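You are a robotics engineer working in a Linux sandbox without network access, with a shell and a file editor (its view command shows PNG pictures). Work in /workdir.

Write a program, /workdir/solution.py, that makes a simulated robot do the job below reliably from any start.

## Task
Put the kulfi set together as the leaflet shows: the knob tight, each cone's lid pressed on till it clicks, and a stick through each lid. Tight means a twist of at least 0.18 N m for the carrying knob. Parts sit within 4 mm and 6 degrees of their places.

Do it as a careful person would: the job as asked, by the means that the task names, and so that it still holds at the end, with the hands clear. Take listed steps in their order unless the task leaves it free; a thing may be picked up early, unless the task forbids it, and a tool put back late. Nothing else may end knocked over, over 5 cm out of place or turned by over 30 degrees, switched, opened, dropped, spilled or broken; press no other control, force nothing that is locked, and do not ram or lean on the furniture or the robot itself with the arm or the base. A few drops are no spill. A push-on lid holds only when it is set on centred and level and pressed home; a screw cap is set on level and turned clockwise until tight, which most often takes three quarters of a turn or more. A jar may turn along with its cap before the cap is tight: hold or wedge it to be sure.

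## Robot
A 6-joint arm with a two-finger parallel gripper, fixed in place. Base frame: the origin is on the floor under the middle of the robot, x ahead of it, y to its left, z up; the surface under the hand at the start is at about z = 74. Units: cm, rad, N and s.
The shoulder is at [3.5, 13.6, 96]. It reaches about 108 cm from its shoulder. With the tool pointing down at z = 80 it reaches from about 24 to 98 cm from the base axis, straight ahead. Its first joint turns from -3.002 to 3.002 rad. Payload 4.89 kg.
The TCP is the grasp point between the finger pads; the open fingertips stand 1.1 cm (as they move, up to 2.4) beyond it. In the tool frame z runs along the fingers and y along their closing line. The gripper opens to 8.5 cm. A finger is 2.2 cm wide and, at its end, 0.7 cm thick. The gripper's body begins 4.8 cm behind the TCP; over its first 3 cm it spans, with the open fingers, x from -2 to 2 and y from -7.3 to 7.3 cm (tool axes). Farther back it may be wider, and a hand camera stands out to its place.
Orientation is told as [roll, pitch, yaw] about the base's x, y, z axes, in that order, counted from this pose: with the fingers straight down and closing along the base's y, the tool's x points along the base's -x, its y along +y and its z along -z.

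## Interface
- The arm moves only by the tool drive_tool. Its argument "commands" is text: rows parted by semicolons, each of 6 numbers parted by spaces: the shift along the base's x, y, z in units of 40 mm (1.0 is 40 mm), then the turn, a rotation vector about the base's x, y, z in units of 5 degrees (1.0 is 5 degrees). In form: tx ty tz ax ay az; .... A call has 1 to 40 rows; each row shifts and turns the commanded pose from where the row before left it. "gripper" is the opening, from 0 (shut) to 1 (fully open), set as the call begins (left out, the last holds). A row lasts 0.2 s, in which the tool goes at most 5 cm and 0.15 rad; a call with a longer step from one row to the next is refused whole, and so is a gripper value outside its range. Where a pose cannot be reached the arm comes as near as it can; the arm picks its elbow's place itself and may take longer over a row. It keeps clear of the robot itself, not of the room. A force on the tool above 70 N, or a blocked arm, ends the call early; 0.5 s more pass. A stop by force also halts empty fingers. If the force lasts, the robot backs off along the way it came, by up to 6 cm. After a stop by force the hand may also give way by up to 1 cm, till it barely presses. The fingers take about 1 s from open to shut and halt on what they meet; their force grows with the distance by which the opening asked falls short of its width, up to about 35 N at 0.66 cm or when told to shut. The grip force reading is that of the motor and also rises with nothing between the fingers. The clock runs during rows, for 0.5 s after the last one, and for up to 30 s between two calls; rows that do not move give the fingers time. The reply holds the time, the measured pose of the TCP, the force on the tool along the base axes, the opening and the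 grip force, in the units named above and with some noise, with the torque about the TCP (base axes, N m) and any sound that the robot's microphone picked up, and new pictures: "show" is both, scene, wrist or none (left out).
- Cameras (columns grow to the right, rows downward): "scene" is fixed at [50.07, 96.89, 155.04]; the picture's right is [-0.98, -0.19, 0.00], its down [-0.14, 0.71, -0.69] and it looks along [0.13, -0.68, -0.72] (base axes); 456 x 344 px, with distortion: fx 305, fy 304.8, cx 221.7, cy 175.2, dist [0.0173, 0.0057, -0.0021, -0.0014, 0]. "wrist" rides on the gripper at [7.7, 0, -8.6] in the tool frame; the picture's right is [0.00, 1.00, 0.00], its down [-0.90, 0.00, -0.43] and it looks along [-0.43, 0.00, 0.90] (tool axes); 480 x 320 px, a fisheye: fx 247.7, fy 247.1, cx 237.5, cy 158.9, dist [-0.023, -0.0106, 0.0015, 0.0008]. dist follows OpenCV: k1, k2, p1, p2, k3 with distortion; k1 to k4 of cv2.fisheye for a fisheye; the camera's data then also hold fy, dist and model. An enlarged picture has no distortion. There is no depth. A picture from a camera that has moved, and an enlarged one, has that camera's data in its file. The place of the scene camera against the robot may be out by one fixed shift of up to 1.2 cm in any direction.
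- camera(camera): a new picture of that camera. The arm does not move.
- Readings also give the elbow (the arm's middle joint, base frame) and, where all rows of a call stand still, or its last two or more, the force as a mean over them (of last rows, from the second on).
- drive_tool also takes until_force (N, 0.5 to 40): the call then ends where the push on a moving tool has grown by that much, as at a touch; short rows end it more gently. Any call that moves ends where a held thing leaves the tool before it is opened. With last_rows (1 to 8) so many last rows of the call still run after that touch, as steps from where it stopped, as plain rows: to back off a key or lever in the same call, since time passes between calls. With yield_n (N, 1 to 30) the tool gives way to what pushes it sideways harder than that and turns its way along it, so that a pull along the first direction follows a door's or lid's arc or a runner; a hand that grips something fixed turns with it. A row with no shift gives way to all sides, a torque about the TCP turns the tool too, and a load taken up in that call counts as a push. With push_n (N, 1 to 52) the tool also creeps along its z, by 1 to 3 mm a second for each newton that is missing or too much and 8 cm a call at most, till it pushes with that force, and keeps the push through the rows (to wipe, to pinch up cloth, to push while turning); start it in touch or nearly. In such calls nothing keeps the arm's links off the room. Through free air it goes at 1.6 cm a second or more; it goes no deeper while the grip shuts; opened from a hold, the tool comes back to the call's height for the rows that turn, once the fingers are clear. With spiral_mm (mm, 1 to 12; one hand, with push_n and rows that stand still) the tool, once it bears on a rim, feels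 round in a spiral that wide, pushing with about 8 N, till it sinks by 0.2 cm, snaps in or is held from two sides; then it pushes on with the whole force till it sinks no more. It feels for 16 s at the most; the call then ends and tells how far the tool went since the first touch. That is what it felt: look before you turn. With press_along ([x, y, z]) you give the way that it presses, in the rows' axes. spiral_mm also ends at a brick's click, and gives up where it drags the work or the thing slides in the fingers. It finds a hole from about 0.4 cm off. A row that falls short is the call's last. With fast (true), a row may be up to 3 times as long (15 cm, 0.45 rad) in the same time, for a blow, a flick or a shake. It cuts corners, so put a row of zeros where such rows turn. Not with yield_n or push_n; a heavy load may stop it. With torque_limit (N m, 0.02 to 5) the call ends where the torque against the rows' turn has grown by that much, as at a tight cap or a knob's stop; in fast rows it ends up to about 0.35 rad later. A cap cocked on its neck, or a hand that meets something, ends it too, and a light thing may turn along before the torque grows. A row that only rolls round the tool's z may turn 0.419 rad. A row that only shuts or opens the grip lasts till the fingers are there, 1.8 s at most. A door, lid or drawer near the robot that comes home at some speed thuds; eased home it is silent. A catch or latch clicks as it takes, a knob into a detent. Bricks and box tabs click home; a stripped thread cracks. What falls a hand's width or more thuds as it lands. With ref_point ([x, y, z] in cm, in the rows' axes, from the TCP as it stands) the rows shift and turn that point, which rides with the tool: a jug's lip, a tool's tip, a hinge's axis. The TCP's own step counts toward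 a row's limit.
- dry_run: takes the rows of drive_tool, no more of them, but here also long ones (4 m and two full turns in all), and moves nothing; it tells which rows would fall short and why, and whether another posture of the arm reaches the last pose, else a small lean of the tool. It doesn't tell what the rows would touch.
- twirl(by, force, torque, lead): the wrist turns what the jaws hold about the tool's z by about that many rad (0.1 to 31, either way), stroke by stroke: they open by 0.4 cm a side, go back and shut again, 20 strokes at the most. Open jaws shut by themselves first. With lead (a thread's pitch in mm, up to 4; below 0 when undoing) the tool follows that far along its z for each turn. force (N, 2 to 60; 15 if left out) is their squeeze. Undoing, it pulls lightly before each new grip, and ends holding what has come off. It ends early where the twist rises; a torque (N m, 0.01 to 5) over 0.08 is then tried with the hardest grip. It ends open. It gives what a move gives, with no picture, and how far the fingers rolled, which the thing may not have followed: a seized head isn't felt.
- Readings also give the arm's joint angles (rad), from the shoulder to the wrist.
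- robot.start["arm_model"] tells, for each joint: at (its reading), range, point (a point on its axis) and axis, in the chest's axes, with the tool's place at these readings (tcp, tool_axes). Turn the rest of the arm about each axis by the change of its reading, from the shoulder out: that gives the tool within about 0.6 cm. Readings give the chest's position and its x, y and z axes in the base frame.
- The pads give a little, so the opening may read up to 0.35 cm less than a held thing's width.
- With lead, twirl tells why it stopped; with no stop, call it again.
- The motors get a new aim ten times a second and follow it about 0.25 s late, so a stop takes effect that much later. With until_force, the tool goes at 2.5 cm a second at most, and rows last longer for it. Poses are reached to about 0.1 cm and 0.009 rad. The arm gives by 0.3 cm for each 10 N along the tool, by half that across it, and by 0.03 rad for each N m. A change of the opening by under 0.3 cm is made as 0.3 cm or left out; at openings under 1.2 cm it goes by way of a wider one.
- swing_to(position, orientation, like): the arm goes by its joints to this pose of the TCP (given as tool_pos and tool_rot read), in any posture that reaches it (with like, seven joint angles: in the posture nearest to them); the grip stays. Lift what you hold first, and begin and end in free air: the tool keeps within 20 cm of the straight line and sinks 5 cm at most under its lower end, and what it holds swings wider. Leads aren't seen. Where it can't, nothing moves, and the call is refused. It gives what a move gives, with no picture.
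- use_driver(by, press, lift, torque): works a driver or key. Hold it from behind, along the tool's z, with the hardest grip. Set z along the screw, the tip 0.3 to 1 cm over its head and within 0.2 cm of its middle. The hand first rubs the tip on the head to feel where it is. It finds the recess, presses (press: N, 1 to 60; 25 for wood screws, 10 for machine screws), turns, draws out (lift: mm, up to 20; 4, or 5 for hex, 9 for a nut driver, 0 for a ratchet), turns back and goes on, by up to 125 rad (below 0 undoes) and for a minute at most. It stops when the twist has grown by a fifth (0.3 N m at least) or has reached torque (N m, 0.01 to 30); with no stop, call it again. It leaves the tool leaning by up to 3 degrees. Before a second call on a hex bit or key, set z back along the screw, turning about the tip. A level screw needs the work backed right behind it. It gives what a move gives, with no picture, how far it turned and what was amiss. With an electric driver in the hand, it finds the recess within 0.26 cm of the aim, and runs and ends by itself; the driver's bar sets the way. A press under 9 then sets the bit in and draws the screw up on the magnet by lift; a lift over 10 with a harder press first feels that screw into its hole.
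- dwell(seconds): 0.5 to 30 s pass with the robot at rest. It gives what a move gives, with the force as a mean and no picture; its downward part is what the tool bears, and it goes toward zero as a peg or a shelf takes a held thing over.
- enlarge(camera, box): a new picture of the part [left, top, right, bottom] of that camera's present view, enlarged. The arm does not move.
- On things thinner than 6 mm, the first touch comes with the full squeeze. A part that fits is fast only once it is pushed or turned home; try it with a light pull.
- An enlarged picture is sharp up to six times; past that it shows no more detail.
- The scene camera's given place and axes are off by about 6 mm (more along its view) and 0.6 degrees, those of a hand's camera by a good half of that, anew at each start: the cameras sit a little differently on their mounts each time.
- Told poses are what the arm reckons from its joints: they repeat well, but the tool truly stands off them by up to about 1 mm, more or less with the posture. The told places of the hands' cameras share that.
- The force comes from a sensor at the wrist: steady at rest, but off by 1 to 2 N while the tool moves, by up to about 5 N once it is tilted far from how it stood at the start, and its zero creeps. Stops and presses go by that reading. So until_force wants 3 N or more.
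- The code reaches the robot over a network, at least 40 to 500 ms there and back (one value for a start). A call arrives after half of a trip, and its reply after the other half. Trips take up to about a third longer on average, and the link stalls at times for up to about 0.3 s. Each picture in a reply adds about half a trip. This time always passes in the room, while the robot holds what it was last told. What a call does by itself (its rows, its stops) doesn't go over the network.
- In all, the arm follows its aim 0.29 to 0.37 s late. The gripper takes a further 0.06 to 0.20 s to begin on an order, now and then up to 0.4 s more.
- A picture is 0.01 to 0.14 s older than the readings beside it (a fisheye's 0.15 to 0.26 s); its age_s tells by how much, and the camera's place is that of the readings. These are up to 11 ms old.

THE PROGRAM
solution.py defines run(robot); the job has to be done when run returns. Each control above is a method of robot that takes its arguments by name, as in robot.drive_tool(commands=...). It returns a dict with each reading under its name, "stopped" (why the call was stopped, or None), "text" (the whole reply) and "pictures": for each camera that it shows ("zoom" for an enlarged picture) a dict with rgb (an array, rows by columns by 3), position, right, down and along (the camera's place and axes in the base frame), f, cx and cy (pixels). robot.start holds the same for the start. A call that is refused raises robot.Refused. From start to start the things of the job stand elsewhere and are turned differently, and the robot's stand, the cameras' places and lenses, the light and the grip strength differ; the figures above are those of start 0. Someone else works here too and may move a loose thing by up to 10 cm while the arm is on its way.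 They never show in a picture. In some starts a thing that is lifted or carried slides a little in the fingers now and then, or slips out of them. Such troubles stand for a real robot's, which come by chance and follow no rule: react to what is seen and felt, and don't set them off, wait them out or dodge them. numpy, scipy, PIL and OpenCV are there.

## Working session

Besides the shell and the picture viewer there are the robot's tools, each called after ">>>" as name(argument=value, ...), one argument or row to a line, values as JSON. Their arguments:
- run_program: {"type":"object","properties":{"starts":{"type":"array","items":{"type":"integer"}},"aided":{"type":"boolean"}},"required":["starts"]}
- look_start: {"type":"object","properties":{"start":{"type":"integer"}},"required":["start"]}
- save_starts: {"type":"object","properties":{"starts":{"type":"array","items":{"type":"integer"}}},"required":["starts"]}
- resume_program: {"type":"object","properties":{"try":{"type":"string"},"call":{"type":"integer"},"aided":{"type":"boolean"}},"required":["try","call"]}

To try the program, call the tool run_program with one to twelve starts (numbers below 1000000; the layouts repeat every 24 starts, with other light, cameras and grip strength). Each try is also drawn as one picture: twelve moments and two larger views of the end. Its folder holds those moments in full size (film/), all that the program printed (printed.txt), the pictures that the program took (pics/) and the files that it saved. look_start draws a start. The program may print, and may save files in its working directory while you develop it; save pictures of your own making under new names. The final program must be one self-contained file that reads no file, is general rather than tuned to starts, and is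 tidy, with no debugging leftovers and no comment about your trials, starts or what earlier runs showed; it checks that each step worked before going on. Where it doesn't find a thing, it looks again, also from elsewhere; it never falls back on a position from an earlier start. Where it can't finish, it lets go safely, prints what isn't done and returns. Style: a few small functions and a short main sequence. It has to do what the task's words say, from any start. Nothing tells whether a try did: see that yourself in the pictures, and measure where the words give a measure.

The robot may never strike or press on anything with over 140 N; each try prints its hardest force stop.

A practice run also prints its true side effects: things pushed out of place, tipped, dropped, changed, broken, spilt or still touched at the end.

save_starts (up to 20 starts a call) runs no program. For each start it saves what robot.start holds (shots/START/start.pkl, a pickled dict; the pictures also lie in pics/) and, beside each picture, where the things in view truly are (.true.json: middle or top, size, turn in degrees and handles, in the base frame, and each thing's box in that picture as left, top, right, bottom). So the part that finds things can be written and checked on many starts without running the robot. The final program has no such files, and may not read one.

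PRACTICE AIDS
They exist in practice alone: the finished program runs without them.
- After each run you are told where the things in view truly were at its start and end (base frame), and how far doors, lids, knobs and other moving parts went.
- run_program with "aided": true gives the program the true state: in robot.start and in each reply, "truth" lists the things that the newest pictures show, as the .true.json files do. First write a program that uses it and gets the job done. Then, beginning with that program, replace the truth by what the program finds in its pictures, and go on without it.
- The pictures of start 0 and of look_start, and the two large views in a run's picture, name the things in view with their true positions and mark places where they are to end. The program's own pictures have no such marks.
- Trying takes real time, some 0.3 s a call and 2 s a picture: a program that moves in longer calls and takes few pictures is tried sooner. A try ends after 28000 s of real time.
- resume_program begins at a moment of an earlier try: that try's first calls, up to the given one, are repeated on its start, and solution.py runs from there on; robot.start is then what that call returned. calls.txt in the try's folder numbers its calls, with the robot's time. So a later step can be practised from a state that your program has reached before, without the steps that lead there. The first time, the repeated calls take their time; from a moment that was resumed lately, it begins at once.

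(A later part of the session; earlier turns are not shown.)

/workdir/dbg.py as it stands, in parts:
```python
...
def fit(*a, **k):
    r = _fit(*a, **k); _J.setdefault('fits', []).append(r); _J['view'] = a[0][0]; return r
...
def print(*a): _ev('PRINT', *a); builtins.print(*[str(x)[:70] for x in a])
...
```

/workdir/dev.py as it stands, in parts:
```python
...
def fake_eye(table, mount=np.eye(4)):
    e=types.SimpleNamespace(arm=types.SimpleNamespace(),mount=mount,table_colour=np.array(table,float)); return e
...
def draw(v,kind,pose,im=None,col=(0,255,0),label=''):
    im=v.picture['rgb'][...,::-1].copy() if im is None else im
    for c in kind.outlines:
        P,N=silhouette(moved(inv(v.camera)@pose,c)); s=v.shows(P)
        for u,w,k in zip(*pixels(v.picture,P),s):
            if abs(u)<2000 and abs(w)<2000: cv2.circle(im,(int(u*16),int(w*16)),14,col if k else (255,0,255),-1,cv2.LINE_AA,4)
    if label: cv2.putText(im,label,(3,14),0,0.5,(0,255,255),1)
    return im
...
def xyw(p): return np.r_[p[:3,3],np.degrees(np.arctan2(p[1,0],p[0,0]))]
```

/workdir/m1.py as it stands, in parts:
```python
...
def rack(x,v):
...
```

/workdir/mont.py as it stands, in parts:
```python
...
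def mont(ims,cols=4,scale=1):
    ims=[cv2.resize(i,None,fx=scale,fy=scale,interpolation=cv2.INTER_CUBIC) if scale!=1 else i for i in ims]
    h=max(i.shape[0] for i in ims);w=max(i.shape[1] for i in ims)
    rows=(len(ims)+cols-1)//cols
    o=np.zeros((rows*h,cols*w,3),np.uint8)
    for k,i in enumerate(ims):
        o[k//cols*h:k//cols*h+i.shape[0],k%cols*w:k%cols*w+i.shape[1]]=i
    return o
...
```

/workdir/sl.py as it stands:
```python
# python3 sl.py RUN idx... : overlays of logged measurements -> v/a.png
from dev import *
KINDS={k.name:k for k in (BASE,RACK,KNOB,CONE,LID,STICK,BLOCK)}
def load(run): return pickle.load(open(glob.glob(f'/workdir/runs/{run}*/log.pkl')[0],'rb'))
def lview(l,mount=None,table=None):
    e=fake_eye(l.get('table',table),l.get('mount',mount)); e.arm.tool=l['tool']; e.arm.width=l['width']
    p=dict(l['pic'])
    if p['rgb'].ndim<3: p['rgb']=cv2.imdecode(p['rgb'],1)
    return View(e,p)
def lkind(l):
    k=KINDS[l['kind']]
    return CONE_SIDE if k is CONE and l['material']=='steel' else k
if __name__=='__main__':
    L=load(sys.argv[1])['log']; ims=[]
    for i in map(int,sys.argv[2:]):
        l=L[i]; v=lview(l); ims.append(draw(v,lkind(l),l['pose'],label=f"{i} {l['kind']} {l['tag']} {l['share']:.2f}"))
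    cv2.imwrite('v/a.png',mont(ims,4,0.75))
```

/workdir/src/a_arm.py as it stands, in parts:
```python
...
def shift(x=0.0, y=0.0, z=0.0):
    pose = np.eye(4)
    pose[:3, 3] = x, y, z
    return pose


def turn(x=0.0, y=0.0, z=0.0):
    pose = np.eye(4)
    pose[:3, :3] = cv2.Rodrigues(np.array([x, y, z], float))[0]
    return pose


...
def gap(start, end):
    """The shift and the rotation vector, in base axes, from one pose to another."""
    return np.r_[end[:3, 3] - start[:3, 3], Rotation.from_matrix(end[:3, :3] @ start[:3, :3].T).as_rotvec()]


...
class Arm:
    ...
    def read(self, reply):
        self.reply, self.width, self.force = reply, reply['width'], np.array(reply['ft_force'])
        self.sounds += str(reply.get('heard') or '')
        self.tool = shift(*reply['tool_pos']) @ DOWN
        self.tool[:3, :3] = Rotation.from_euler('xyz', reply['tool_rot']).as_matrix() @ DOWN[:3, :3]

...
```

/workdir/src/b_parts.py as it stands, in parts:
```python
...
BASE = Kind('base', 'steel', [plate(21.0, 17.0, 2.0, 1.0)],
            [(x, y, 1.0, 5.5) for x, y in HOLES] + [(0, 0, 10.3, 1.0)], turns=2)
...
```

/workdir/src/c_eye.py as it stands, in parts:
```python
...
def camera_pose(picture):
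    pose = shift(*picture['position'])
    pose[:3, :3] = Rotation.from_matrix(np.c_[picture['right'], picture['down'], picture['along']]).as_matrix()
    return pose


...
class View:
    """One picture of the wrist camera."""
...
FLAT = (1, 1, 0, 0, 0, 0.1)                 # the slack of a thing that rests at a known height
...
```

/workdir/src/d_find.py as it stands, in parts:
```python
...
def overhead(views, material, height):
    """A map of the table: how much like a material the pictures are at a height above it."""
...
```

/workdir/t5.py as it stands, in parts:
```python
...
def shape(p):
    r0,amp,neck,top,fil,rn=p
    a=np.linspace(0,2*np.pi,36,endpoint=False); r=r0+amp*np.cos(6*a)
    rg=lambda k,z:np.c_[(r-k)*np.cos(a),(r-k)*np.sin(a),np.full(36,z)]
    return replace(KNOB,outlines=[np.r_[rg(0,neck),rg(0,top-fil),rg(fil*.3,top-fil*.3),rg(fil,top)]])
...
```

>>> run_program(
  starts=[51,52,53,54,55,56],
)

```text
start 51: the program ran to its end; ended at 286 s after 127 calls; force stops 0; side effects: ku deck is still touched; picture: runs/021_start51/film.png
truly, at the start (base frame, cm): carrier base middle [66.4, 17.2, 79.1], turned 88.0 degrees; cone rack middle [56.0, 45.0, 77.9], turned -95.0 degrees; kulfi cone middle [75.1, 33.6, 78.1], turned -117.0 degrees; bamboo stick middle [71.7, 57.3, 81.5], turned -97.0 degrees; kulfi cone middle [45.6, 1.1, 78.1], turned -115.0 degrees; bamboo stick middle [71.2, 53.3, 81.5], turned -97.0 degrees; kulfi cone middle [38.0, -8.4, 78.1], turned -58.0 degrees; bamboo stick middle [70.7, 49.3, 81.5], turned -97.0 degrees; kulfi cone middle [67.0, -21.2, 78.1], turned 71.0 degrees; bamboo stick middle [75.5, 57.2, 81.5], turned -97.0 degrees; kulfi cone middle [52.2, 12.7, 78.1], turned 128.0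 degrees; bamboo stick middle [75.0, 52.8, 81.5], turned -97.0 degrees; kulfi cone middle [85.4, -5.1, 78.1], turned 38.0 degrees; bamboo stick middle [74.6, 49.3, 81.5], turned -97.0 degrees; carrying knob middle [81.8, 63.9, 75.5], turned 60.0 degrees; cone lid middle [58.8, -3.5, 75.0], turned -64.0 degrees
truly, at the end (base frame, cm): carrier base middle [66.4, 17.2, 79.1], turned 88.0 degrees; cone rack middle [66.2, 17.0, 104.5], turned 88.0 degrees; kulfi cone middle [75.1, 33.6, 78.1], turned -117.0 degrees; bamboo stick middle [71.7, 57.3, 81.5], turned -97.0 degrees; kulfi cone middle [45.6, 1.1, 78.1], turned -115.0 degrees; bamboo stick middle [71.2, 53.3, 81.5], turned -97.0 degrees; kulfi cone middle [38.0, -8.4, 78.1], turned -58.0 degrees; bamboo stick middle [70.7, 49.3, 81.5], turned -97.0 degrees; kulfi cone middle [67.0, -21.2, 78.1], turned 71.0 degrees; bamboo stick middle [75.5, 57.2, 81.5], turned -97.0 degrees; kulfi cone middle [52.2, 12.7, 78.1], turned 128.0 degrees; bamboo stick middle [75.0, 52.8, 81.5], turned -97.0 degrees; kulfi cone middle [85.4, -5.1, 78.1], turned 38.0 degrees; bamboo stick middle [74.6, 49.3, 81.5], turned -97.0 degrees; carrying knob middle [81.8, 63.9, 75.5], turned 60.0 degrees; cone lid middle [58.8, -3.5, 75.0], turned -64.0 degrees
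rack: the rack is not where it was expected
rack: the rack did not go down the post
rack: the rack did not go down the post
rack: the rack did not go down the post
Not done: a rack could not be fitted.

start 52: the program ran to its end; ended at 1262 s after 509 calls; force stops 0; side effects: none; picture: runs/021_start52/film.png
truly, at the start (base frame, cm): carrier base middle [82.2, 28.3, 79.1], turned -97.0 degrees; cone rack middle [57.6, 49.9, 77.9], turned 36.0 degrees; kulfi cone middle [66.9, 15.2, 78.1], turned -92.0 degrees; bamboo stick middle [85.4, 53.7, 81.5], turned -111.0 degrees; kulfi cone middle [54.6, -9.8, 78.1], turned 106.0 degrees; bamboo stick middle [84.0, 50.0, 81.5], turned -111.0 degrees; kulfi cone middle [83.6, -16.3, 78.1], turned -170.0 degrees; bamboo stick middle [82.6, 46.3, 81.5], turned -111.0 degrees; kulfi cone middle [76.3, 4.1, 78.1], turned 179.0 degrees; bamboo stick middle [89.1, 52.8, 81.5], turned -111.0 degrees; kulfi cone middle [72.3, -3.7, 78.1], turned 116.0 degrees; bamboo stick middle [87.5, 48.7, 81.5], turned -111.0 degrees; kulfi cone middle [72.4, -12.1, 78.1], turned -48.0 degrees; bamboo stick middle [86.3, 45.3, 81.5], turned -111.0 degrees; carrying knob middle [65.6, 69.6, 75.5], turned -146.0 degrees; cone lid middle [44.2, 5.4, 75.0], turned 65.0 degrees
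truly, at the end (base frame, cm): carrier base middle [82.2, 28.3, 79.1], turned -97.0 degrees; cone rack middle [82.2, 28.3, 78.9], turned 82.0 degrees; kulfi cone middle [77.8, 28.8, 79.1], turned -86.0 degrees; bamboo stick middle [77.1, 22.8, 82.4], turned -126.0 degrees; kulfi cone middle [86.6, 27.7, 79.1], turned 144.0 degrees; bamboo stick middle [85.8, 21.7, 82.4], turned -104.0 degrees; kulfi cone middle [78.7, 35.1, 79.1], turned -86.0 degrees; bamboo stick middle [86.6, 27.7, 82.4], turned -129.0 degrees; kulfi cone middle [87.4, 33.9, 79.1], turned -128.0 degrees; bamboo stick middle [78.7, 35.0, 82.4], turned -121.0 degrees; kulfi cone middle [77.1, 22.8, 79.1], turned 177.0 degrees; bamboo stick middle [87.5, 33.9, 82.4], turned -125.0 degrees; kulfi cone middle [85.7, 21.6, 79.1], turned 2.0 degrees; bamboo stick middle [77.9, 28.9, 82.4], turned 172.0 degrees; carrying knob middle [82.2, 28.3, 84.4], turned 155.0 degrees; cone lid middle [86.6, 27.7, 83.4], turned 84.0 degrees
cone: the cone is not where it was expected
lid: the lid did not go onto its cone
stick: the stick has moved
The kulfi set is put together.

start 53: the program ran to its end; ended at 760 s after 234 calls; force stops 0; side effects: ku lid0 is still touched; picture: runs/021_start53/film.png
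truly, at the start (base frame, cm): carrier base middle [66.7, 12.8, 79.1], turned -85.0 degrees; cone rack middle [53.9, 40.8, 77.9], turned 141.0 degrees; kulfi cone middle [41.3, -10.5, 78.1], turned -104.0 degrees; bamboo stick middle [76.8, 43.9, 81.5], turned -81.0 degrees; kulfi cone middle [50.9, 5.3, 78.1], turned -146.0 degrees; bamboo stick middle [77.5, 39.9, 81.5], turned -81.0 degrees; kulfi cone middle [77.6, -5.7, 78.1], turned -23.0 degrees; bamboo stick middle [78.1, 36.0, 81.5], turned -81.0 degrees; kulfi cone middle [81.2, -17.4, 78.1], turned 142.0 degrees; bamboo stick middle [80.5, 44.9, 81.5], turned -81.0 degrees; kulfi cone middle [85.2, 3.6, 78.1], turned -72.0 degrees; bamboo stick middle [81.2, 40.5, 81.5], turned -81.0 degrees; kulfi cone middle [89.2, -7.2, 78.1], turned -89.0 degrees; bamboo stick middle [81.8, 37.0, 81.5], turned -81.0 degrees; carrying knob middle [68.1, 57.1, 75.5], turned 62.0 degrees; cone lid middle [39.0, 3.2, 75.0], turned 139.0 degrees
truly, at the end (base frame, cm): carrier base middle [66.7, 12.8, 79.1], turned -85.0 degrees; cone rack middle [66.7, 12.9, 78.9], turned 95.0 degrees; kulfi cone middle [71.2, 13.3, 79.1], turned -46.0 degrees; bamboo stick middle [76.8, 43.9, 81.5], turned -81.0 degrees; kulfi cone middle [62.3, 12.4, 79.1], turned -127.0 degrees; bamboo stick middle [77.5, 39.9, 81.5], turned -81.0 degrees; kulfi cone middle [71.6, 7.1, 79.1], turned -67.0 degrees; bamboo stick middle [78.1, 36.0, 81.5], turned -81.0 degrees; kulfi cone middle [70.5, 19.3, 79.1], turned -137.0 degrees; bamboo stick middle [80.5, 44.9, 81.5], turned -81.0 degrees; kulfi cone middle [62.9, 6.3, 79.1], turned -129.0 degrees; bamboo stick middle [81.2, 40.5, 81.5], turned -81.0 degrees; kulfi cone middle [61.7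, 18.6, 79.1], turned -129.0 degrees; bamboo stick middle [81.8, 37.0, 81.5], turned -81.0 degrees; carrying knob middle [66.7, 12.8, 84.4], turned 20.0 degrees; cone lid middle [70.5, 13.1, 103.9], turned 161.0 degrees
lid: the lid did not go onto its cone
lid: there is no room to put the lid
lid: the lid did not go onto its cone
lid: there is no room to put the lid
Not done: a lid could not be fitted.

start 54: the program ran to its end; ended at 1133 s after 458 calls; force stops 0; side effects: none; picture: runs/021_start54/film.png
truly, at the start (base frame, cm): carrier base middle [77.1, 17.7, 79.1], turned -88.0 degrees; cone rack middle [62.4, 48.0, 77.9], turned -30.0 degrees; kulfi cone middle [96.3, 27.8, 78.1], turned 176.0 degrees; bamboo stick middle [80.8, 39.9, 81.5], turned -58.0 degrees; kulfi cone middle [56.0, -3.2, 78.1], turned -25.0 degrees; bamboo stick middle [82.9, 36.5, 81.5], turned -58.0 degrees; kulfi cone middle [67.4, -25.8, 78.1], turned 43.0 degrees; bamboo stick middle [85.0, 33.1, 81.5], turned -58.0 degrees; kulfi cone middle [96.4, 4.8, 78.1], turned 82.0 degrees; bamboo stick middle [83.8, 42.2, 81.5], turned -58.0 degrees; kulfi cone middle [70.2, -8.7, 78.1], turned 120.0 degrees; bamboo stick middle [86.1, 38.5, 81.5], turned -58.0 degrees; kulfi cone middle [78.0, -7.8, 78.1], turned -172.0 degrees; bamboo stick middle [88.0, 35.5, 81.5], turned -58.0 degrees; carrying knob middle [94.5, 47.7, 75.5], turned 35.0 degrees; cone lid middle [59.5, 15.0, 75.0], turned -87.0 degrees
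truly, at the end (base frame, cm): carrier base middle [77.1, 17.7, 79.1], turned -88.0 degrees; cone rack middle [77.1, 17.7, 78.9], turned -88.0 degrees; kulfi cone middle [72.5, 23.8, 79.1], turned 105.0 degrees; bamboo stick middle [81.6, 17.9, 82.4], turned -111.0 degrees; kulfi cone middle [81.6, 17.9, 79.1], turned -13.0 degrees; kulfi cone middle [81.8, 11.8, 79.1], turned 17.0 degrees; bamboo stick middle [81.8, 11.9, 82.4], turned -63.0 degrees; kulfi cone middle [73.0, 11.3, 79.1], turned 144.0 degrees; bamboo stick middle [81.4, 24.0, 82.4], turned -66.0 degrees; kulfi cone middle [72.8, 17.6, 79.1], turned 118.0 degrees; bamboo stick middle [73.1, 11.4, 82.4], turned -21.0 degrees; kulfi cone middle [81.3, 24.1, 79.1], turned -99.0 degrees; bamboo stick middle [72.5, 23.8, 82.4], turned -64.0 degrees; carrying knob middle [77.1, 17.7, 84.4], turned 27.0 degrees; cone lid middle [72.8, 17.6, 83.4], turned -87.0 degrees; cone lid middle [81.6, 17.9, 83.4], turned 109.0 degrees
stick: the stick has moved
The kulfi set is put together.

start 55: the program ran to its end; ended at 1483 s after 587 calls; force stops 0; side effects: none; picture: runs/021_start55/film.png
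truly, at the start (base frame, cm): carrier base middle [62.3, 24.3, 79.1], turned 9.0 degrees; cone rack middle [56.5, 47.4, 77.9], turned -92.0 degrees; kulfi cone middle [69.0, -20.4, 78.1], turned 124.0 degrees; bamboo stick middle [80.6, 51.6, 81.5], turned -77.0 degrees; kulfi cone middle [79.5, 21.3, 78.1], turned -11.0 degrees; bamboo stick middle [81.5, 47.7, 81.5], turned -77.0 degrees; kulfi cone middle [40.2, 4.1, 78.1], turned -145.0 degrees; bamboo stick middle [82.4, 43.8, 81.5], turned -77.0 degrees; kulfi cone middle [68.9, -0.6, 78.1], turned 97.0 degrees; bamboo stick middle [84.2, 52.9, 81.5], turned -77.0 degrees; kulfi cone middle [57.5, -8.8, 78.1], turned 123.0 degrees; bamboo stick middle [85.2, 48.6, 81.5], turned -77.0 degrees; kulfi cone middle [85.0, -13.9, 78.1], turned 29.0 degrees; bamboo stick middle [86.0, 45.1, 81.5], turned -77.0 degrees; carrying knob middle [70.1, 50.2, 75.5], turned 70.0 degrees; cone lid middle [52.4, 7.7, 75.0], turned 33.0 degrees
truly, at the end (base frame, cm): carrier base middle [62.2, 24.3, 79.1], turned 9.0 degrees; cone rack middle [62.3, 24.2, 78.9], turned 9.0 degrees; kulfi cone middle [69.1, 21.0, 79.1], turned 168.0 degrees; bamboo stick middle [56.9, 18.9, 82.4], turned -103.0 degrees; kulfi cone middle [55.4, 27.6, 79.1], turned -16.0 degrees; bamboo stick middle [61.5, 28.5, 82.4], turned 23.0 degrees; bamboo stick middle [63.1, 19.9, 82.4], turned 160.0 degrees; kulfi cone middle [56.9, 18.9, 79.1], turned 121.0 degrees; bamboo stick middle [67.7, 29.6, 82.4], turned -87.0 degrees; kulfi cone middle [61.5, 28.5, 79.1], turned -96.0 degrees; bamboo stick middle [55.5, 27.6, 82.4], turned -82.0 degrees; kulfi cone middle [67.7, 29.7, 79.1], turned 64.0 degrees; bamboo stick middle [69.1, 20.9,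 82.4], turned -149.0 degrees; carrying knob middle [62.2, 24.3, 84.4], turned 35.0 degrees; cone lid middle [55.4, 27.6, 83.4], turned 70.0 degrees; cone lid middle [63.0, 19.9, 83.4], turned -53.0 degrees
lid: the lid did not go onto its cone
lid: the lid did not go onto its cone
lid: the lid did not go onto its cone
lid: the lid did not go onto its cone
lid: the lid did not go onto its cone
stick: the fingers did not close on the stick
stick: the stick is not where it was expected
The kulfi set is put together.

start 56: the program ran to its end; ended at 895 s after 321 calls; force stops 0; side effects: none; picture: runs/021_start56/film.png
truly, at the start (base frame, cm): carrier base middle [64.6, 13.8, 79.1], turned -81.0 degrees; cone rack middle [52.1, 47.5, 77.9], turned 162.0 degrees; kulfi cone middle [62.7, -7.2, 78.1], turned 159.0 degrees; bamboo stick middle [71.4, 46.2, 81.5], turned -93.0 degrees; kulfi cone middle [74.3, -7.5, 78.1], turned 86.0 degrees; bamboo stick middle [71.2, 42.2, 81.5], turned -93.0 degrees; kulfi cone middle [77.4, -23.3, 78.1], turned 95.0 degrees; bamboo stick middle [71.1, 38.2, 81.5], turned -93.0 degrees; kulfi cone middle [83.8, 28.2, 78.1], turned 1.0 degrees; bamboo stick middle [75.2, 46.4, 81.5], turned -93.0 degrees; kulfi cone middle [83.0, 18.7, 78.1], turned 152.0 degrees; bamboo stick middle [75.0, 42.0, 81.5], turned -93.0 degrees; kulfi cone middle [85.8, -25.1, 78.1], turned 164.0 degrees; bamboo stick middle [74.9, 38.4, 81.5], turned -93.0 degrees; carrying knob middle [85.6, 35.9, 75.5], turned -133.0 degrees; cone lid middle [82.9, 5.5, 75.0], turned -103.0 degrees
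truly, at the end (base frame, cm): carrier base middle [64.5, 13.8, 79.1], turned -81.0 degrees; cone rack middle [64.5, 13.7, 78.9], turned 99.0 degrees; kulfi cone middle [68.8, 14.3, 79.1], turned 168.0 degrees; bamboo stick middle [71.4, 46.2, 81.5], turned -93.0 degrees; kulfi cone middle [60.1, 12.9, 79.1], turned 93.0 degrees; bamboo stick middle [71.2, 42.2, 81.5], turned -93.0 degrees; kulfi cone middle [69.8, 8.4, 79.1], turned 75.0 degrees; bamboo stick middle [71.1, 38.2, 81.5], turned -93.0 degrees; kulfi cone middle [61.0, 6.9, 79.1], turned -81.0 degrees; bamboo stick middle [75.2, 46.4, 81.5], turned -93.0 degrees; kulfi cone middle [67.9, 20.5, 79.1], turned -142.0 degrees; bamboo stick middle [75.0, 42.0, 81.5], turned -93.0 degrees; kulfi cone middle [59.1, 19.1, 79.1], turned 139.0 degrees; bamboo stick middle [74.9, 38.4, 81.5], turned -93.0 degrees; carrying knob middle [64.5, 13.8, 84.4], turned 170.0 degrees; cone lid middle [82.9, 5.5, 75.0], turned -103.0 degrees
lid: stopped in row 10: the held thing left the tool; the commanded po
lid: no lid is in sight and in reach
lid: no lid is in sight and in reach
lid: no lid is in sight and in reach
lid: no lid is in sight and in reach
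Not done: a lid could not be fitted.
```

```bash
cd /workdir && python3 ev.py 021
```

```text
== 021_start51
  [42 t86] #1 measure rack q=0.09 57.75,44.13,74.00 d -1.89,-0.65,-0.01 -0,-0,0
  [42 t86] PRINT rack: the rack is not where it was expected
  [66 t139] SURVEY r(59,50) b(73,53) s(75,57) s(75,52) s(71,49) s(71,53) s(72,57) s(75,49) l(48,-14) l(59,-4) l(48,22) l(83,9) l(70,-4) l(76,-23) c(45,1) c(38,-9) c(75,33) c(85,-5) c(67,-21) c(52,13) k(
  [77 t164] #4 inspect rack q=0.91F 66.13,17.12,86.75 d 0.01,0.04,-0.21 -0,0,-0
  [79 t172] lowered rack 3.33 off -0.05,0.10
  [79 t172] PRINT rack: the rack did not go down the post
  [108 t237] SURVEY r(40,36) b(73,53) s(71,57) s(75,57) s(75,53) s(74,49) s(71,49) s(71,53) l(48,-14) l(59,-4) l(48,21) l(83,9) l(70,-4) l(76,-23) c(45,1) c(75,33) c(85,-5) c(38,-9) c(67,-21) c(52,13) k
  [121 t271] lowered rack 3.55 off 0.07,0.11
  [121 t271] PRINT rack: the rack did not go down the post
  [126 t284] lowered rack 3.60 off -0.02,0.04
  [126 t284] PRINT rack: the rack did not go down the post
  [126 t284] PRINT Not done: a rack could not be fitted.
== 021_start52
  [64 t147] lowered knob -0.00 off 0.01,0.03
  [76 t170] #9 inspect knob q=0.31 82.31,28.54,88.86 d -0.09,0.14,-0.00 0,0,-0
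  [79 t175] lowered knob 1.41 off 0.05,0.01
  [80 t175] SPIRAL 82.27,28.28,87.00 1,1,1 3.0  row 1: it sank and bears again, or is held from two sides; the commanded pose i uch: [0.05, 0.11, -0.65]
  [126 t441] #23 measure cone q=0.11 73.07,-4.28,74.00 d -0.83,-0.34,-0.00 0,0,-0
  [126 t441] PRINT cone: the cone is not where it was expected
  [149 t489] SURVEY b(86,50) s(87,48) s(86,45) s(84,50) s(85,54) s(89,53) s(82,46) l(44,5) l(58,14) l(64,5) l(91,-1) l(57,30) l(82,-6) c(76,4) c(83,-16) c(72,-12) c(76,-7)
  [212 t621] #42 check_base rack q=0.33 82.26,28.31,75.00 d 0.06,-0.01,-0.00 0,-0,0
  [354 t893] lowered lid 0.47 off -0.03,0.04
  [355 t910] PRINT lid: the lid did not go onto its cone
  [361 t920] lowered lid 0.69 off 0.00,-0.26
  [362 t920] SPIRAL 78.23,35.30,86.21 0,0,2 1.32  row 1: it sank and bears again, or is held from two sides; the commanded pose i uch: [-0.53, 0.5, -0.45]
  [467 t1163] PRINT stick: the stick has moved
  [491 t1218] SURVEY b(86,49) s(89,52)
  [504 t1245] #101 push_stick lid q=0.97 78.82,35.07,82.40 d -1.10,0.40,0.41 -0,-0,-0
  [508 t1260] PRINT The kulfi set is put together.
== 021_start53
  [35 t84] SURVEY r(54,41) b(79,41) s(80,45) s(82,37) s(78,36) s(81,40) s(77,44) s(77,40) l(58,-28) l(39,3) l(72,-29) l(101,-20) l(59,-19) c(81,-17) c(41,-10) c(51,5) c(78,-6) c(85,4) c(89,-7) k(68,57)
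  [46 t115] #2 inspect rack q=0.94F 66.42,12.98,86.71 d 0.09,0.03,-0.23 0,1,0
  [48 t126] lowered rack 0.28 off -0.03,-0.05
  [51 t130] #3 confirm rack q=0.95F 66.55,12.95,75.34 d 0.03,-0.08,-0.34 -0,0,0
  [65 t165] lowered knob 1.35 off 0.05,-0.01
  [66 t165] SPIRAL 66.72,12.86,86.98 1,0,1 3.09  row 1: it sank and bears again, or is held from two sides; the commanded pose i ch: [0.16, -0.05, -0.65]
  [184 t605] #41 inspect lid q=1.00F 70.86,13.39,95.68 d 0.16,0.11,-0.35 0,-0,0
  [187 t611] lowered lid 1.05 off -0.02,-0.03
  [188 t629] PRINT lid: the lid did not go onto its cone
  [189 t631] PRINT lid: there is no room to put the lid
  [217 t701] SURVEY b(79,41) s(80,45) s(82,37) s(81,41) s(77,44) s(78,36) s(77,40) l(41,25) l(58,-28) l(72,-29) l(101,-20) l(60,-19)
  [228 t731] #46 inspect lid q=1.00F 70.71,13.30,95.67 d 0.19,0.02,-0.35 0,-0,0
  [231 t737] lowered lid 1.10 off 0.03,0.00
  [232 t755] PRINT lid: the lid did not go onto its cone
  [233 t757] PRINT lid: there is no room to put the lid
  [233 t757] PRINT Not done: a lid could not be fitted.
== 021_start54
  [51 t117] pick knob 94.0,47.1,74.0 tilt 32 spin -0.4 room 0.6
  [55 t127] #4 measure knob q=1.00 94.29,47.74,74.00 d -0.21,0.62,0.14 -1,0,-2
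  [64 t148] lowered knob 0.01 off 0.02,-0.01
  [197 t583] #44 inspect lid q=0.83F 81.24,18.01,95.67 d 0.17,0.07,-0.27 0,-0,0
  [223 t629] lowered lid 0.47 off 0.03,0.02
  [224 t629] SPIRAL 72.67,17.59,85.93 0,0,1 1.43 snap row 1: it sank and bears again, or is held from two sides; the commanded pose i ch: [-0.06, 0.01, -0.05]
  [240 t660] #54 inspect lid q=1.00F 81.53,11.79,95.60 d 0.13,0.02,-0.25 -0,-1,0
  [362 t900] #80 measure stick q=0.67 83.75,33.12,74.51 d 0.92,0.53,-0.01 -2,2,0
  [369 t917] #82 inspect stick q=1.00F 58.78,-1.41,88.98 d -0.85,-0.01,0.07 -0,-4,-0
  [416 t1035] PRINT stick: the stick has moved
  [440 t1089] SURVEY b(84,38) s(87,36)
  [451 t1114] #96 inspect stick q=1.00F 54.11,17.63,89.10 d -0.93,0.04,-0.06 -0,-4,-0
  [457 t1131] PRINT The kulfi set is put together.
== 021_start55
  [210 t594] lowered lid 0.46 off -0.04,-0.07
  [211 t611] PRINT lid: the lid did not go onto its cone
  [214 t615] #48 inspect lid q=1.00F 61.02,28.60,95.26 d -0.01,-0.00,-0.20 0,-4,0
  [217 t620] lowered lid 0.94 off -0.20,0.01
  [218 t638] PRINT lid: the lid did not go onto its cone
  [247 t706] SURVEY b(84,48) s(84,53) s(85,48) s(82,44) s(86,45) s(81,51) s(81,47) l(67,-9) l(83,9) l(85,34) l(77,-9) l(41,69)
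  [261 t740] lowered lid 0.56 off 0.02,-0.02
  [262 t758] PRINT lid: the lid did not go onto its cone
  [265 t762] #55 inspect lid q=1.00F 60.96,28.29,94.78 d 0.09,0.01,-0.16 -0,-3,0
  [268 t766] lowered lid 0.97 off -0.25,0.01
  [269 t766] SPIRAL 61.59,28.85,86.12 -1,0,1 1.43  row 1: it sank and bears again, or is held from two sides; the commanded pose i ch: [-0.01, 0.06, -0.58]
  [362 t941] lowered lid 0.47 off -0.00,-0.01
  [363 t958] PRINT lid: the lid did not go onto its cone
  [366 t962] #77 inspect lid q=1.00F 67.01,28.86,95.03 d 0.13,-0.01,-0.37 -0,-0,0
  [367 t962] #78 press_lid cone q=1.00 67.38,29.26,75.00 d 0.38,-0.16,-0.01 0,-0,1
  [369 t966] lowered lid 1.38 off -0.28,-0.30
  [370 t984] PRINT lid: the lid did not go onto its cone
  [399 t1047] SURVEY b(84,48) s(85,48) s(84,53) s(81,47) s(86,45) s(81,51) s(82,44) l(55,47)
  [482 t1231] STOP 86.24,44.74,87.67 -0,-0,-1 0.0  row 4: the held thing left the tool; the commanded pose is now the measured one
  [483 t1236] PRINT stick: the fingers did not close on the stick
  [507 t1288] SURVEY b(84,47) s(84,52) s(85,47) s(86,43)
  [511 t1298] #99 measure stick q=0.65 85.98,42.53,74.51 d 0.98,0.06,-0.14 -1,2,0
  [518 t1314] #101 inspect stick q=0.79F 64.65,0.14,89.07 d -1.03,0.04,0.07 -0,-4,0
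  [545 t1383] #107 measure stick q=0.20 83.76,52.56,74.53 d 0.30,0.80,-0.12 -4,1,1
  [545 t1383] PRINT stick: the stick is not where it was expected
  [569 t1436] SURVEY b(84,47) s(85,51)
  [586 t1481] PRINT The kulfi set is put together.
== 021_start56
  [35 t78] SURVEY r(52,47) b(74,43) s(75,46) s(75,38) s(75,42) s(71,38) s(71,47) s(71,42) l(47,1) l(82,-3) l(74,-16) c(77,-23) c(86,-25) c(83,19) c(63,-7) c(74,-7) c(84,28) k(86,36)
  [46 t109] #2 inspect rack q=0.94F 64.31,13.76,86.23 d 0.19,0.02,0.34 0,-0,0
  [48 t119] lowered rack 1.29 off -0.06,-0.07
  [51 t123] #3 confirm rack q=0.98F 64.35,13.78,75.32 d 0.18,-0.11,-0.32 -1,0,0
  [55 t132] #4 measure knob q=1.00 85.51,35.98,74.00 d 0.43,0.54,-0.00 -0,0,1
  [183 t576] #41 inspect lid q=1.00F 68.66,14.50,95.61 d 0.14,0.07,-0.30 -1,-1,0
  [198 t605] #44 measure lid q=1.00 74.59,-15.24,74.00 d 0.06,0.53,0.00 -0,0,-1
  [204 t616] STOP 70.67,-3.40,96.26 0,-0,-0 0.0 thud row 10: the held thing left the tool; the commanded pose is now the measured on
  [204 t619] PRINT lid: stopped in row 10: the held thing left the tool; the commanded pose is now the measured one
  [227 t671] SURVEY b(74,43) s(75,46) s(71,38) s(75,39) s(75,42) s(71,47) s(71,42) l(48,12)
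  [238 t699] #48 inspect lid q=1.00F 60.05,12.93,95.53 d 0.06,0.01,-0.13 -1,-3,-0
  [249 t720] PRINT lid: no lid is in sight and in reach
  [272 t773] SURVEY b(73,42) s(75,42) s(75,46) s(75,38) s(71,46) s(71,38) s(71,42)
  [272 t773] PRINT lid: no lid is in sight and in reach
  [296 t833] SURVEY b(73,43) s(75,46) s(75,42) s(75,38) s(71,38) s(71,46) s(71,42)
  [296 t833] PRINT lid: no lid is in sight and in reach
  [320 t892] SURVEY b(73,43) s(75,46) s(75,42) s(71,38) s(75,38) s(71,46) s(71,42)
  [320 t892] PRINT lid: no lid is in sight and in reach
  [320 t892] PRINT Not done: a lid could not be fitted.
```

```bash
cd /workdir && python3 ev.py 021 51 66 127 | cut -c1-150; python3 - <<'E'
from sl import *
import sl
def LL(s): return pickle.load(open(f'runs/021_start{s}/log.pkl','rb'))
ims=[]
for s,i in ((51,3),(51,4),(53,2),(53,3),(56,1),(56,2),(56,3),(53,41)):
    l=LL(s)['log'][i]; v=lview(l); ims.append(draw(v,lkind(l),l['pose'],label=f"{s} {i} {l['kind']} {l['tag']} {l['share']:.2f}")); print(s,i,[round(f[1],2) for f in l['fits']])
cv2.imwrite('v/a.png',mont(ims,4,0.9))
E
```

```text
[66 t139] SURVEY r(59,50) b(73,53) s(75,57) s(75,52) s(71,49) s(71,53) s(72,57) s(75,49) l(48,-14) l(59,-4) l(48,22) l(83,9) l(70,-4) l(76,-23) c(45,1
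[66 t139] pick rack 59.0,49.6,74.0 tilt 0 spin -0.6 room 4.2
[70 t148] #2 measure rack q=0.83 58.97,49.73,74.00 d 0.02,0.11,-0.00 -0,-0,-0
[73 t154] #3 measure rack q=0.74 58.94,49.73,74.00 d 0.02,-0.01,-0.00 0,0,0
[75 t158] width 2.59
[77 t164] #4 inspect rack q=0.91F 66.13,17.12,86.75 d 0.01,0.04,-0.21 -0,0,-0
[79 t166] touch 66.21,17.15,85.55 -0,0,-1 2.59
[79 t172] lowered rack 3.33 off -0.05,0.10
[79 t172] PRINT rack: the rack did not go down the post
[82 t180] #5 inspect rack q=0.96 39.57,36.11,77.99 d -0.12,0.07,0.00 -0,-0,-0
[84 t182] touch 39.63,35.92,81.43 0,-0,1 2.59
[84 t184] lowered rack 0.21 off -0.04,0.01
[108 t237] SURVEY r(40,36) b(73,53) s(71,57) s(75,57) s(75,53) s(74,49) s(71,49) s(71,53) l(48,-14) l(59,-4) l(48,21) l(83,9) l(70,-4) l(76,-23) c(45,
[108 t237] pick rack 39.6,35.8,74.0 tilt 0 spin -0.5 room 9.2
[112 t247] #6 measure rack q=0.91 39.56,35.98,74.00 d 0.01,0.15,0.00 -0,0,-0
[115 t253] #7 measure rack q=0.71 39.51,35.96,74.00 d 0.05,-0.01,-0.00 -0,0,-0
[117 t257] width 1.99
[119 t263] #8 inspect rack q=0.95 66.02,17.25,86.46 d -0.19,0.11,-0.00 -0,-0,0
[121 t265] touch 66.29,16.99,85.97 0,0,-1 1.99
[121 t271] lowered rack 3.55 off 0.07,0.11
[121 t271] PRINT rack: the rack did not go down the post
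[124 t275] #9 inspect rack q=0.95 66.12,16.95,86.52 d 0.02,-0.00,-0.00 0,-0,0
[126 t277] touch 66.26,16.95,86.02 1,2,-1 1.99
[126 t284] lowered rack 3.60 off -0.02,0.04
[126 t284] PRINT rack: the rack did not go down the post
[126 t284] PRINT Not done: a rack could not be fitted.
[127 t286] real 238
51 3 [np.float64(0.73), np.float64(0.74)]
51 4 [np.float64(0.79), np.float64(0.8), np.float64(0.91), np.float64(0.91)]
53 2 [np.float64(0.69), np.float64(0.69), np.float64(0.94), np.float64(0.94)]
53 3 [np.float64(0.75), np.float64(0.76), np.float64(0.95), np.float64(0.95)]
56 1 [np.float64(0.67), np.float64(0.68)]
56 2 [np.float64(0.55), np.float64(0.54), np.float64(0.94), np.float64(0.94)]
56 3 [np.float64(0.76), np.float64(0.76), np.float64(0.98), np.float64(0.98)]
53 41 [np.float64(0.84), np.float64(0.84), np.float64(1.0), np.float64(1.0)]
```

View /workdir/v/a.png

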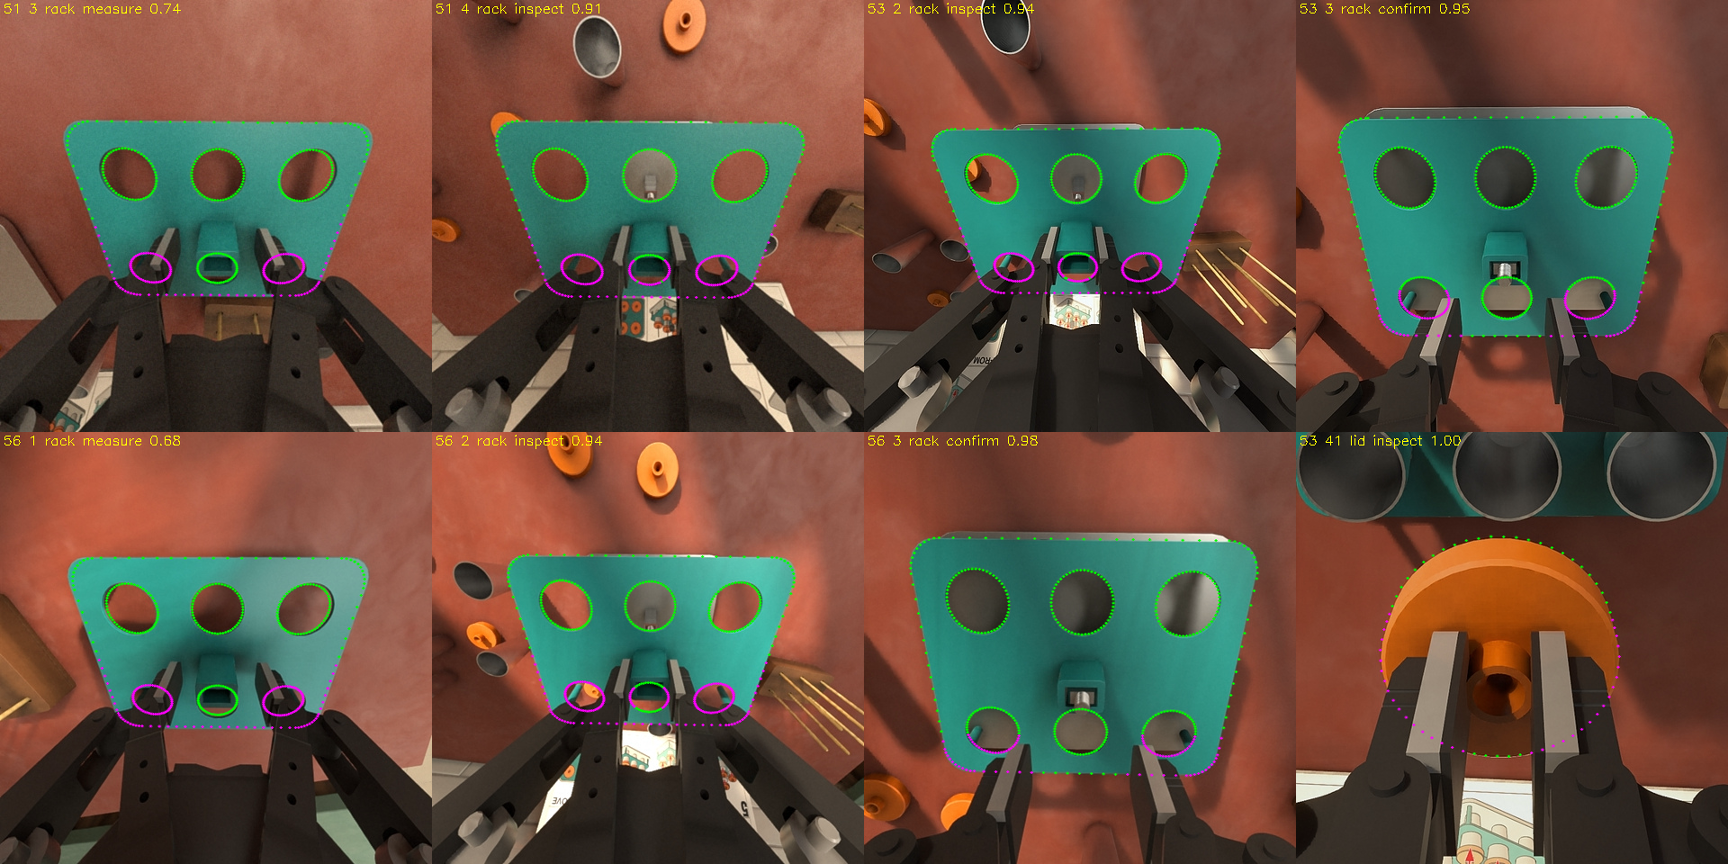

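```bash
cd /workdir && ls runs/021_start51/pics | head -24 | tr '\n' ' '; ls runs/021_start51/pics | wc -l; cat runs/021_start51/pics/$(ls runs/021_start51/pics | grep zoom | grep json | head -1); echo; sed -n 22,37p runs/021_start51/calls.txt | tr '\n' ';'; cat t1.py
```

```text
000_scene.json 000_scene.png 000_wrist.json 000_wrist.png 006_wrist.json 006_wrist.png 008_wrist.json 008_wrist.png 012_wrist.json 012_wrist.png 014_wrist.json 014_wrist.png 017_wrist.json 017_wrist.png 019_wrist.json 019_wrist.png 022_wrist.json 022_wrist.png 024_wrist.json 024_wrist.png 027_wrist.json 027_wrist.png 029_wrist.json 029_wrist.png 96
{"position": [62.05, 6.48, 114.73], "right": [-0.2762, 0.961, -0.0056], "down": [0.869, 0.2523, 0.4257], "along": [0.4105, 0.1127, -0.9049], "f": 584.3, "cx": 74.2, "cy": 453.9, "age_s": 0.233}
22 43.5 s drive_tool;23 43.6 s camera;24 50.3 s drive_tool;25 50.4 s enlarge;26 53.5 s drive_tool;27 53.6 s enlarge;28 58.1 s drive_tool;29 58.2 s enlarge;30 62.3 s drive_tool;31 62.6 s enlarge;32 66.7 s drive_tool;33 66.8 s enlarge;34 69.9 s drive_tool;35 70.0 s enlarge;36 73.6 s drive_tool;37 75.5 s drive_tool;from dev import *
ims=[]
for s in range(36,48):
    L,T=survey(s)
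    e=fake_eye(np.median(L['log'][0]['pic']['rgb'][40:190,120:360].reshape(-1,3),0))
    V=[mkview(e,l) for l in L['zooms']]
    t=[t for t in T if t['name']=='carrier base'][0]
    t0=time.time()
    p,q=fit(V,BASE,tpose(t)@shift(.4,-.3)@turn(z=.05),(1,1,0,0,0,.1),mount_slack=(.5,.5,.5,.01,.01,.01),spans=(1.5,1,.6,.3,.15,.12))
    m=gap(np.eye(4),e.mount)
    print(s,xyw(p)-xyw(tpose(t)),round(q,2),m[:3],np.degrees(m[3:]),np.array([fit([v],BASE,p,(1,1,0,0,0,.1))[0][:2,3]-p[:2,3] for v in V]).std(0),round(time.time()-t0,2))
    if s in (36,41): ims+=[draw(v,BASE,p) for v in V]
cv2.imwrite('v/a.png',mont(ims,6,0.55))
```

```bash
cd /workdir && cat >> sl.py <<'E'
import json,os
def LL(run,s): return pickle.load(open(f'/workdir/runs/{run}_start{s}/log.pkl','rb'))
def zooms(run,s,L=None,n=6):
    L=L or LL(run,s); S=L['surveys'][0]; e=fake_eye(S['table']); V=[]
    calls=[c for c in L['calls']]; lens=S['views'][0]
    on_tool=inv(lens['tool'])@camera_pose(lens['pic'])
    for f in sorted(glob.glob(f'/workdir/runs/{run}_start{s}/pics/*zoom*.json'))[:n]:
        p=json.load(open(f)); p['rgb']=cv2.imread(f[:-4]+'png')[...,::-1].copy()
        e.arm.tool=camera_pose(p)@inv(on_tool); e.arm.width=8.5; V.append(View(e,p))
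    return V
E
python3 - <<'E'
from sl import *
T={51:(66.4,17.2,88),52:(82.2,28.3,-97),53:(66.7,12.8,-85),54:(77.1,17.7,-88),55:(62.3,24.3,9),56:(64.6,13.8,-81)}
ims=[]
for s,t in T.items():
    L=LL('021',s); V=zooms('021',s,L); e=V[0].eye; tp=shift(t[0],t[1],74)@turn(z=np.radians(t[2]))
    p,q=fit(V,BASE,tp,FLAT,mount_slack=(.5,.5,.5,.01,.01,.01),spans=(1.5,1,.6,.3,.15,.12))
    m=gap(np.eye(4),e.mount); m0=gap(np.eye(4),L['surveys'][0]['mount'])
    print(s,(L['surveys'][0]['base'][:2,3]-t[:2]).round(2),(xyw(p)-xyw(tp)).round(2),round(q,2),m[:3].round(2),np.degrees(m[3:]).round(2),m0[:3].round(2))
    print('   ',[ (fit([v],BASE,p,(1,1,1,0,0,.1))[0][:3,3]-p[:3,3]).round(2).tolist() for v in V])
    if s in (51,56): ims+=[draw(v,BASE,p) for v in V]
cv2.imwrite('v/a.png',mont(ims,6,0.6))
E
```

```text
51 [-0.16 -0.01] [-0.16 -0.01  0.    0.19] 1.0 [-0.03  0.03  0.47] [ 0.06  0.17 -0.12] [-0.03  0.03  0.47]
    [[0.02, 0.08, -0.23], [0.06, -0.1, -0.27], [-0.01, 0.02, -0.13], [0.03, 0.02, -0.15], [-0.0, -0.03, -0.19], [-0.01, -0.03, -0.21]]
52 [0.05 0.03] [ 0.05  0.03  0.   -0.26] 1.0 [0.03 0.38 0.24] [ 0.26 -0.15 -0.04] [0.03 0.38 0.24]
    [[-0.01, 0.05, -0.14], [0.04, -0.07, -0.2], [0.0, 0.03, -0.08], [0.02, -0.0, -0.11], [0.03, -0.01, -0.16], [-0.03, -0.03, -0.18]]
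53 [-0.1   0.19] [-0.1   0.19  0.   -0.15] 1.0 [ 0.43 -0.13 -0.31] [-0.04 -0.25  0.13] [ 0.43 -0.13 -0.31]
    [[0.02, 0.1, -0.25], [0.08, -0.11, -0.32], [-0.02, -0.01, -0.12], [0.05, 0.01, -0.13], [-0.01, -0.03, -0.21], [-0.04, -0.03, -0.25]]
54 [-0.14 -0.01] [-0.14 -0.01  0.    0.34] 1.0 [-0.02  0.13 -0.57] [-0.33 -0.07  0.32] [-0.02  0.13 -0.58]
    [[0.02, 0.1, -0.27], [0.07, -0.09, -0.31], [0.0, 0.03, -0.19], [0.04, 0.0, -0.19], [0.04, -0.04, -0.24], [-0.04, -0.04, -0.27]]
55 [ 0.08 -0.06] [ 0.08 -0.06  0.    0.34] 1.0 [-0.48  0.06 -0.31] [ 0.03 -0.14 -0.09] [-0.49  0.06 -0.31]
    [[0.0, 0.06, -0.16], [0.06, -0.08, -0.23], [-0.02, 0.02, -0.09], [0.01, 0.01, -0.11], [0.02, -0.02, -0.12], [-0.02, -0.02, -0.18]]
56 [-0.08  0.06] [-0.08  0.06  0.    0.24] 1.0 [ 0.05 -0.08  0.08] [ 0.05 -0.38 -0.49] [ 0.05 -0.08  0.08]
    [[0.02, 0.09, -0.24], [0.06, -0.08, -0.26], [-0.01, 0.03, -0.14], [0.01, 0.0, -0.14], [0.02, -0.07, -0.22], [-0.02, -0.01, -0.23]]
```

View /workdir/v/a.png

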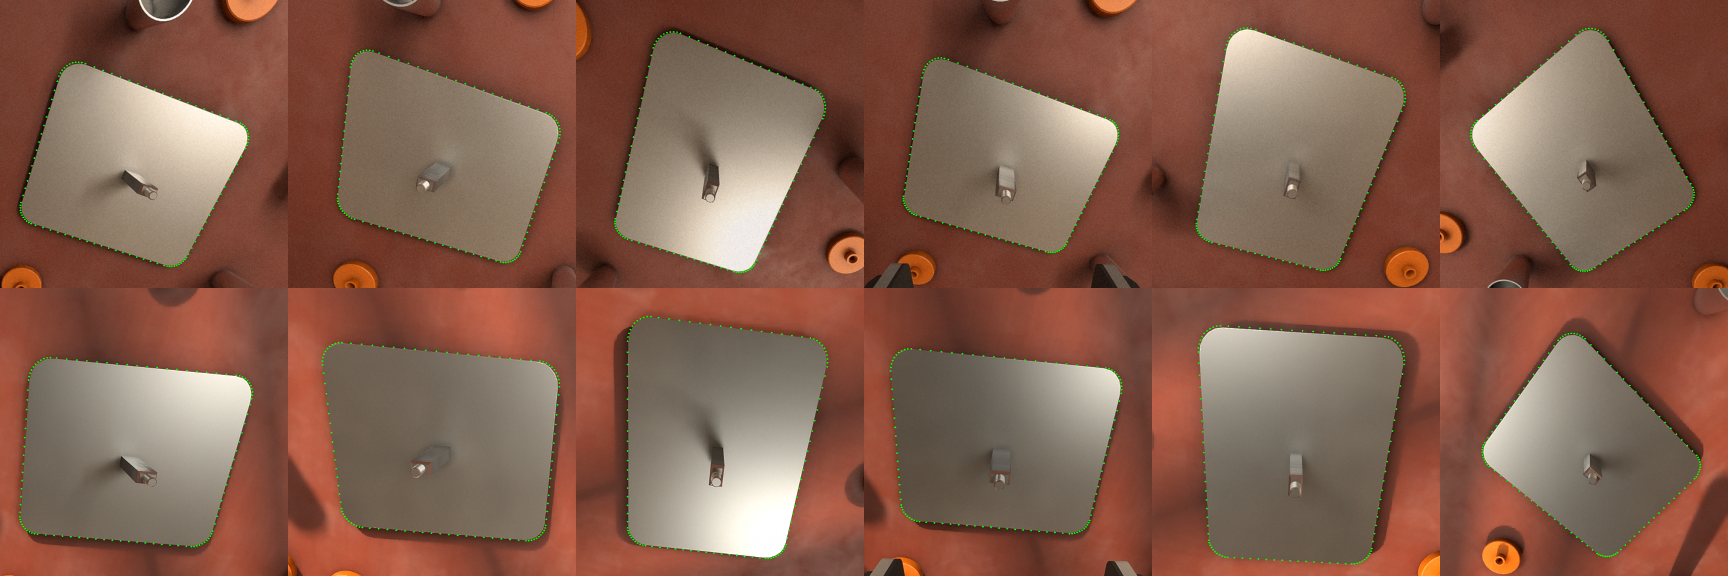

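```bash
cd /workdir
python3 - <<'E'
import re
for s in (52,53,54,55,56):
    o=[]; T=open(f'runs/021_start{s}/events.txt').read().split('\n'); 
    for i,l in enumerate(T):
        if 'lowered lid' in l:
            w=l.split(); t=T[i-1].split(); nx=[x.split() for x in T[i+1:i+5]]
            pt=[x for x in nx if x[2]=='touch' and 1.9<float(x[5])<2.4]; sn=[x for x in nx if 'snap' in x]
            o.append(f"{w[4]}{'F' if 'F' in T[i-3].split()[5] else ''}({float(t[3].split(',')[2])-86:.2f})>{float(pt[0][3].split(',')[2])-86 if pt else 9:.2f}/{sn[0][4].split(',')[2] if sn else '-'}")
    print(s,*o)
E
python3 - <<'E'
from sl import *
L=LL('021',56); S=L['surveys'][0]
V=[lview(l,S['mount'],S['table']) for l in S['views']]
print(S['table'])
m=[overhead(V,k,h) for k,h in (('orange',1),('table',0),('wood',2.5))]
a=mont([v.picture['rgb'][...,::-1] for v in V[:1]+V[4:8]+V[9:]],3,1)
b=np.hstack([(x[::-1,::-1]*255).astype(np.uint8)[...,None].repeat(3,2) for x in m]); b=cv2.resize(b,None,fx=1440/b.shape[1],fy=1440/b.shape[1])
cv2.imwrite('v/a.png',np.vstack([a,b]))
E
```

```text
52 0.11(0.18)>0.04/22 0.14(0.18)>0.06/24 0.14(0.21)>0.07/18 0.12(0.15)>0.02/22 0.12(0.17)>0.05/20 0.47(0.49)>9.00/- 0.69(0.71)>0.88/19
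53 1.05F(0.73)>9.00/- 0.40(-8.31)>9.00/- 1.10F(0.81)>9.00/-
54 0.41F(0.15)>0.01/16 0.47(0.56)>-0.10/1 0.42F(0.22)>0.01/12 0.16(0.20)>0.03/21 0.13(0.16)>0.03/28 0.41(0.49)>0.05/22
55 0.43(0.46)>0.06/23 0.46(0.49)>9.00/- 0.94F(0.76)>9.00/- 0.25(-8.33)>9.00/- 0.56(0.55)>9.00/- 0.97F(0.79)>0.08/22 0.11(0.16)>0.06/14 0.14(0.17)>0.06/17 0.41(0.46)>0.05/23 0.47(0.53)>9.00/- 1.38F(1.06)>9.00/- 0.30(-8.42)>9.00/- 0.14(0.22)>0.08/22
56 0.43F(0.18)>0.06/13 0.30F(0.17)>0.06/14
[169.  99.  74.]
```

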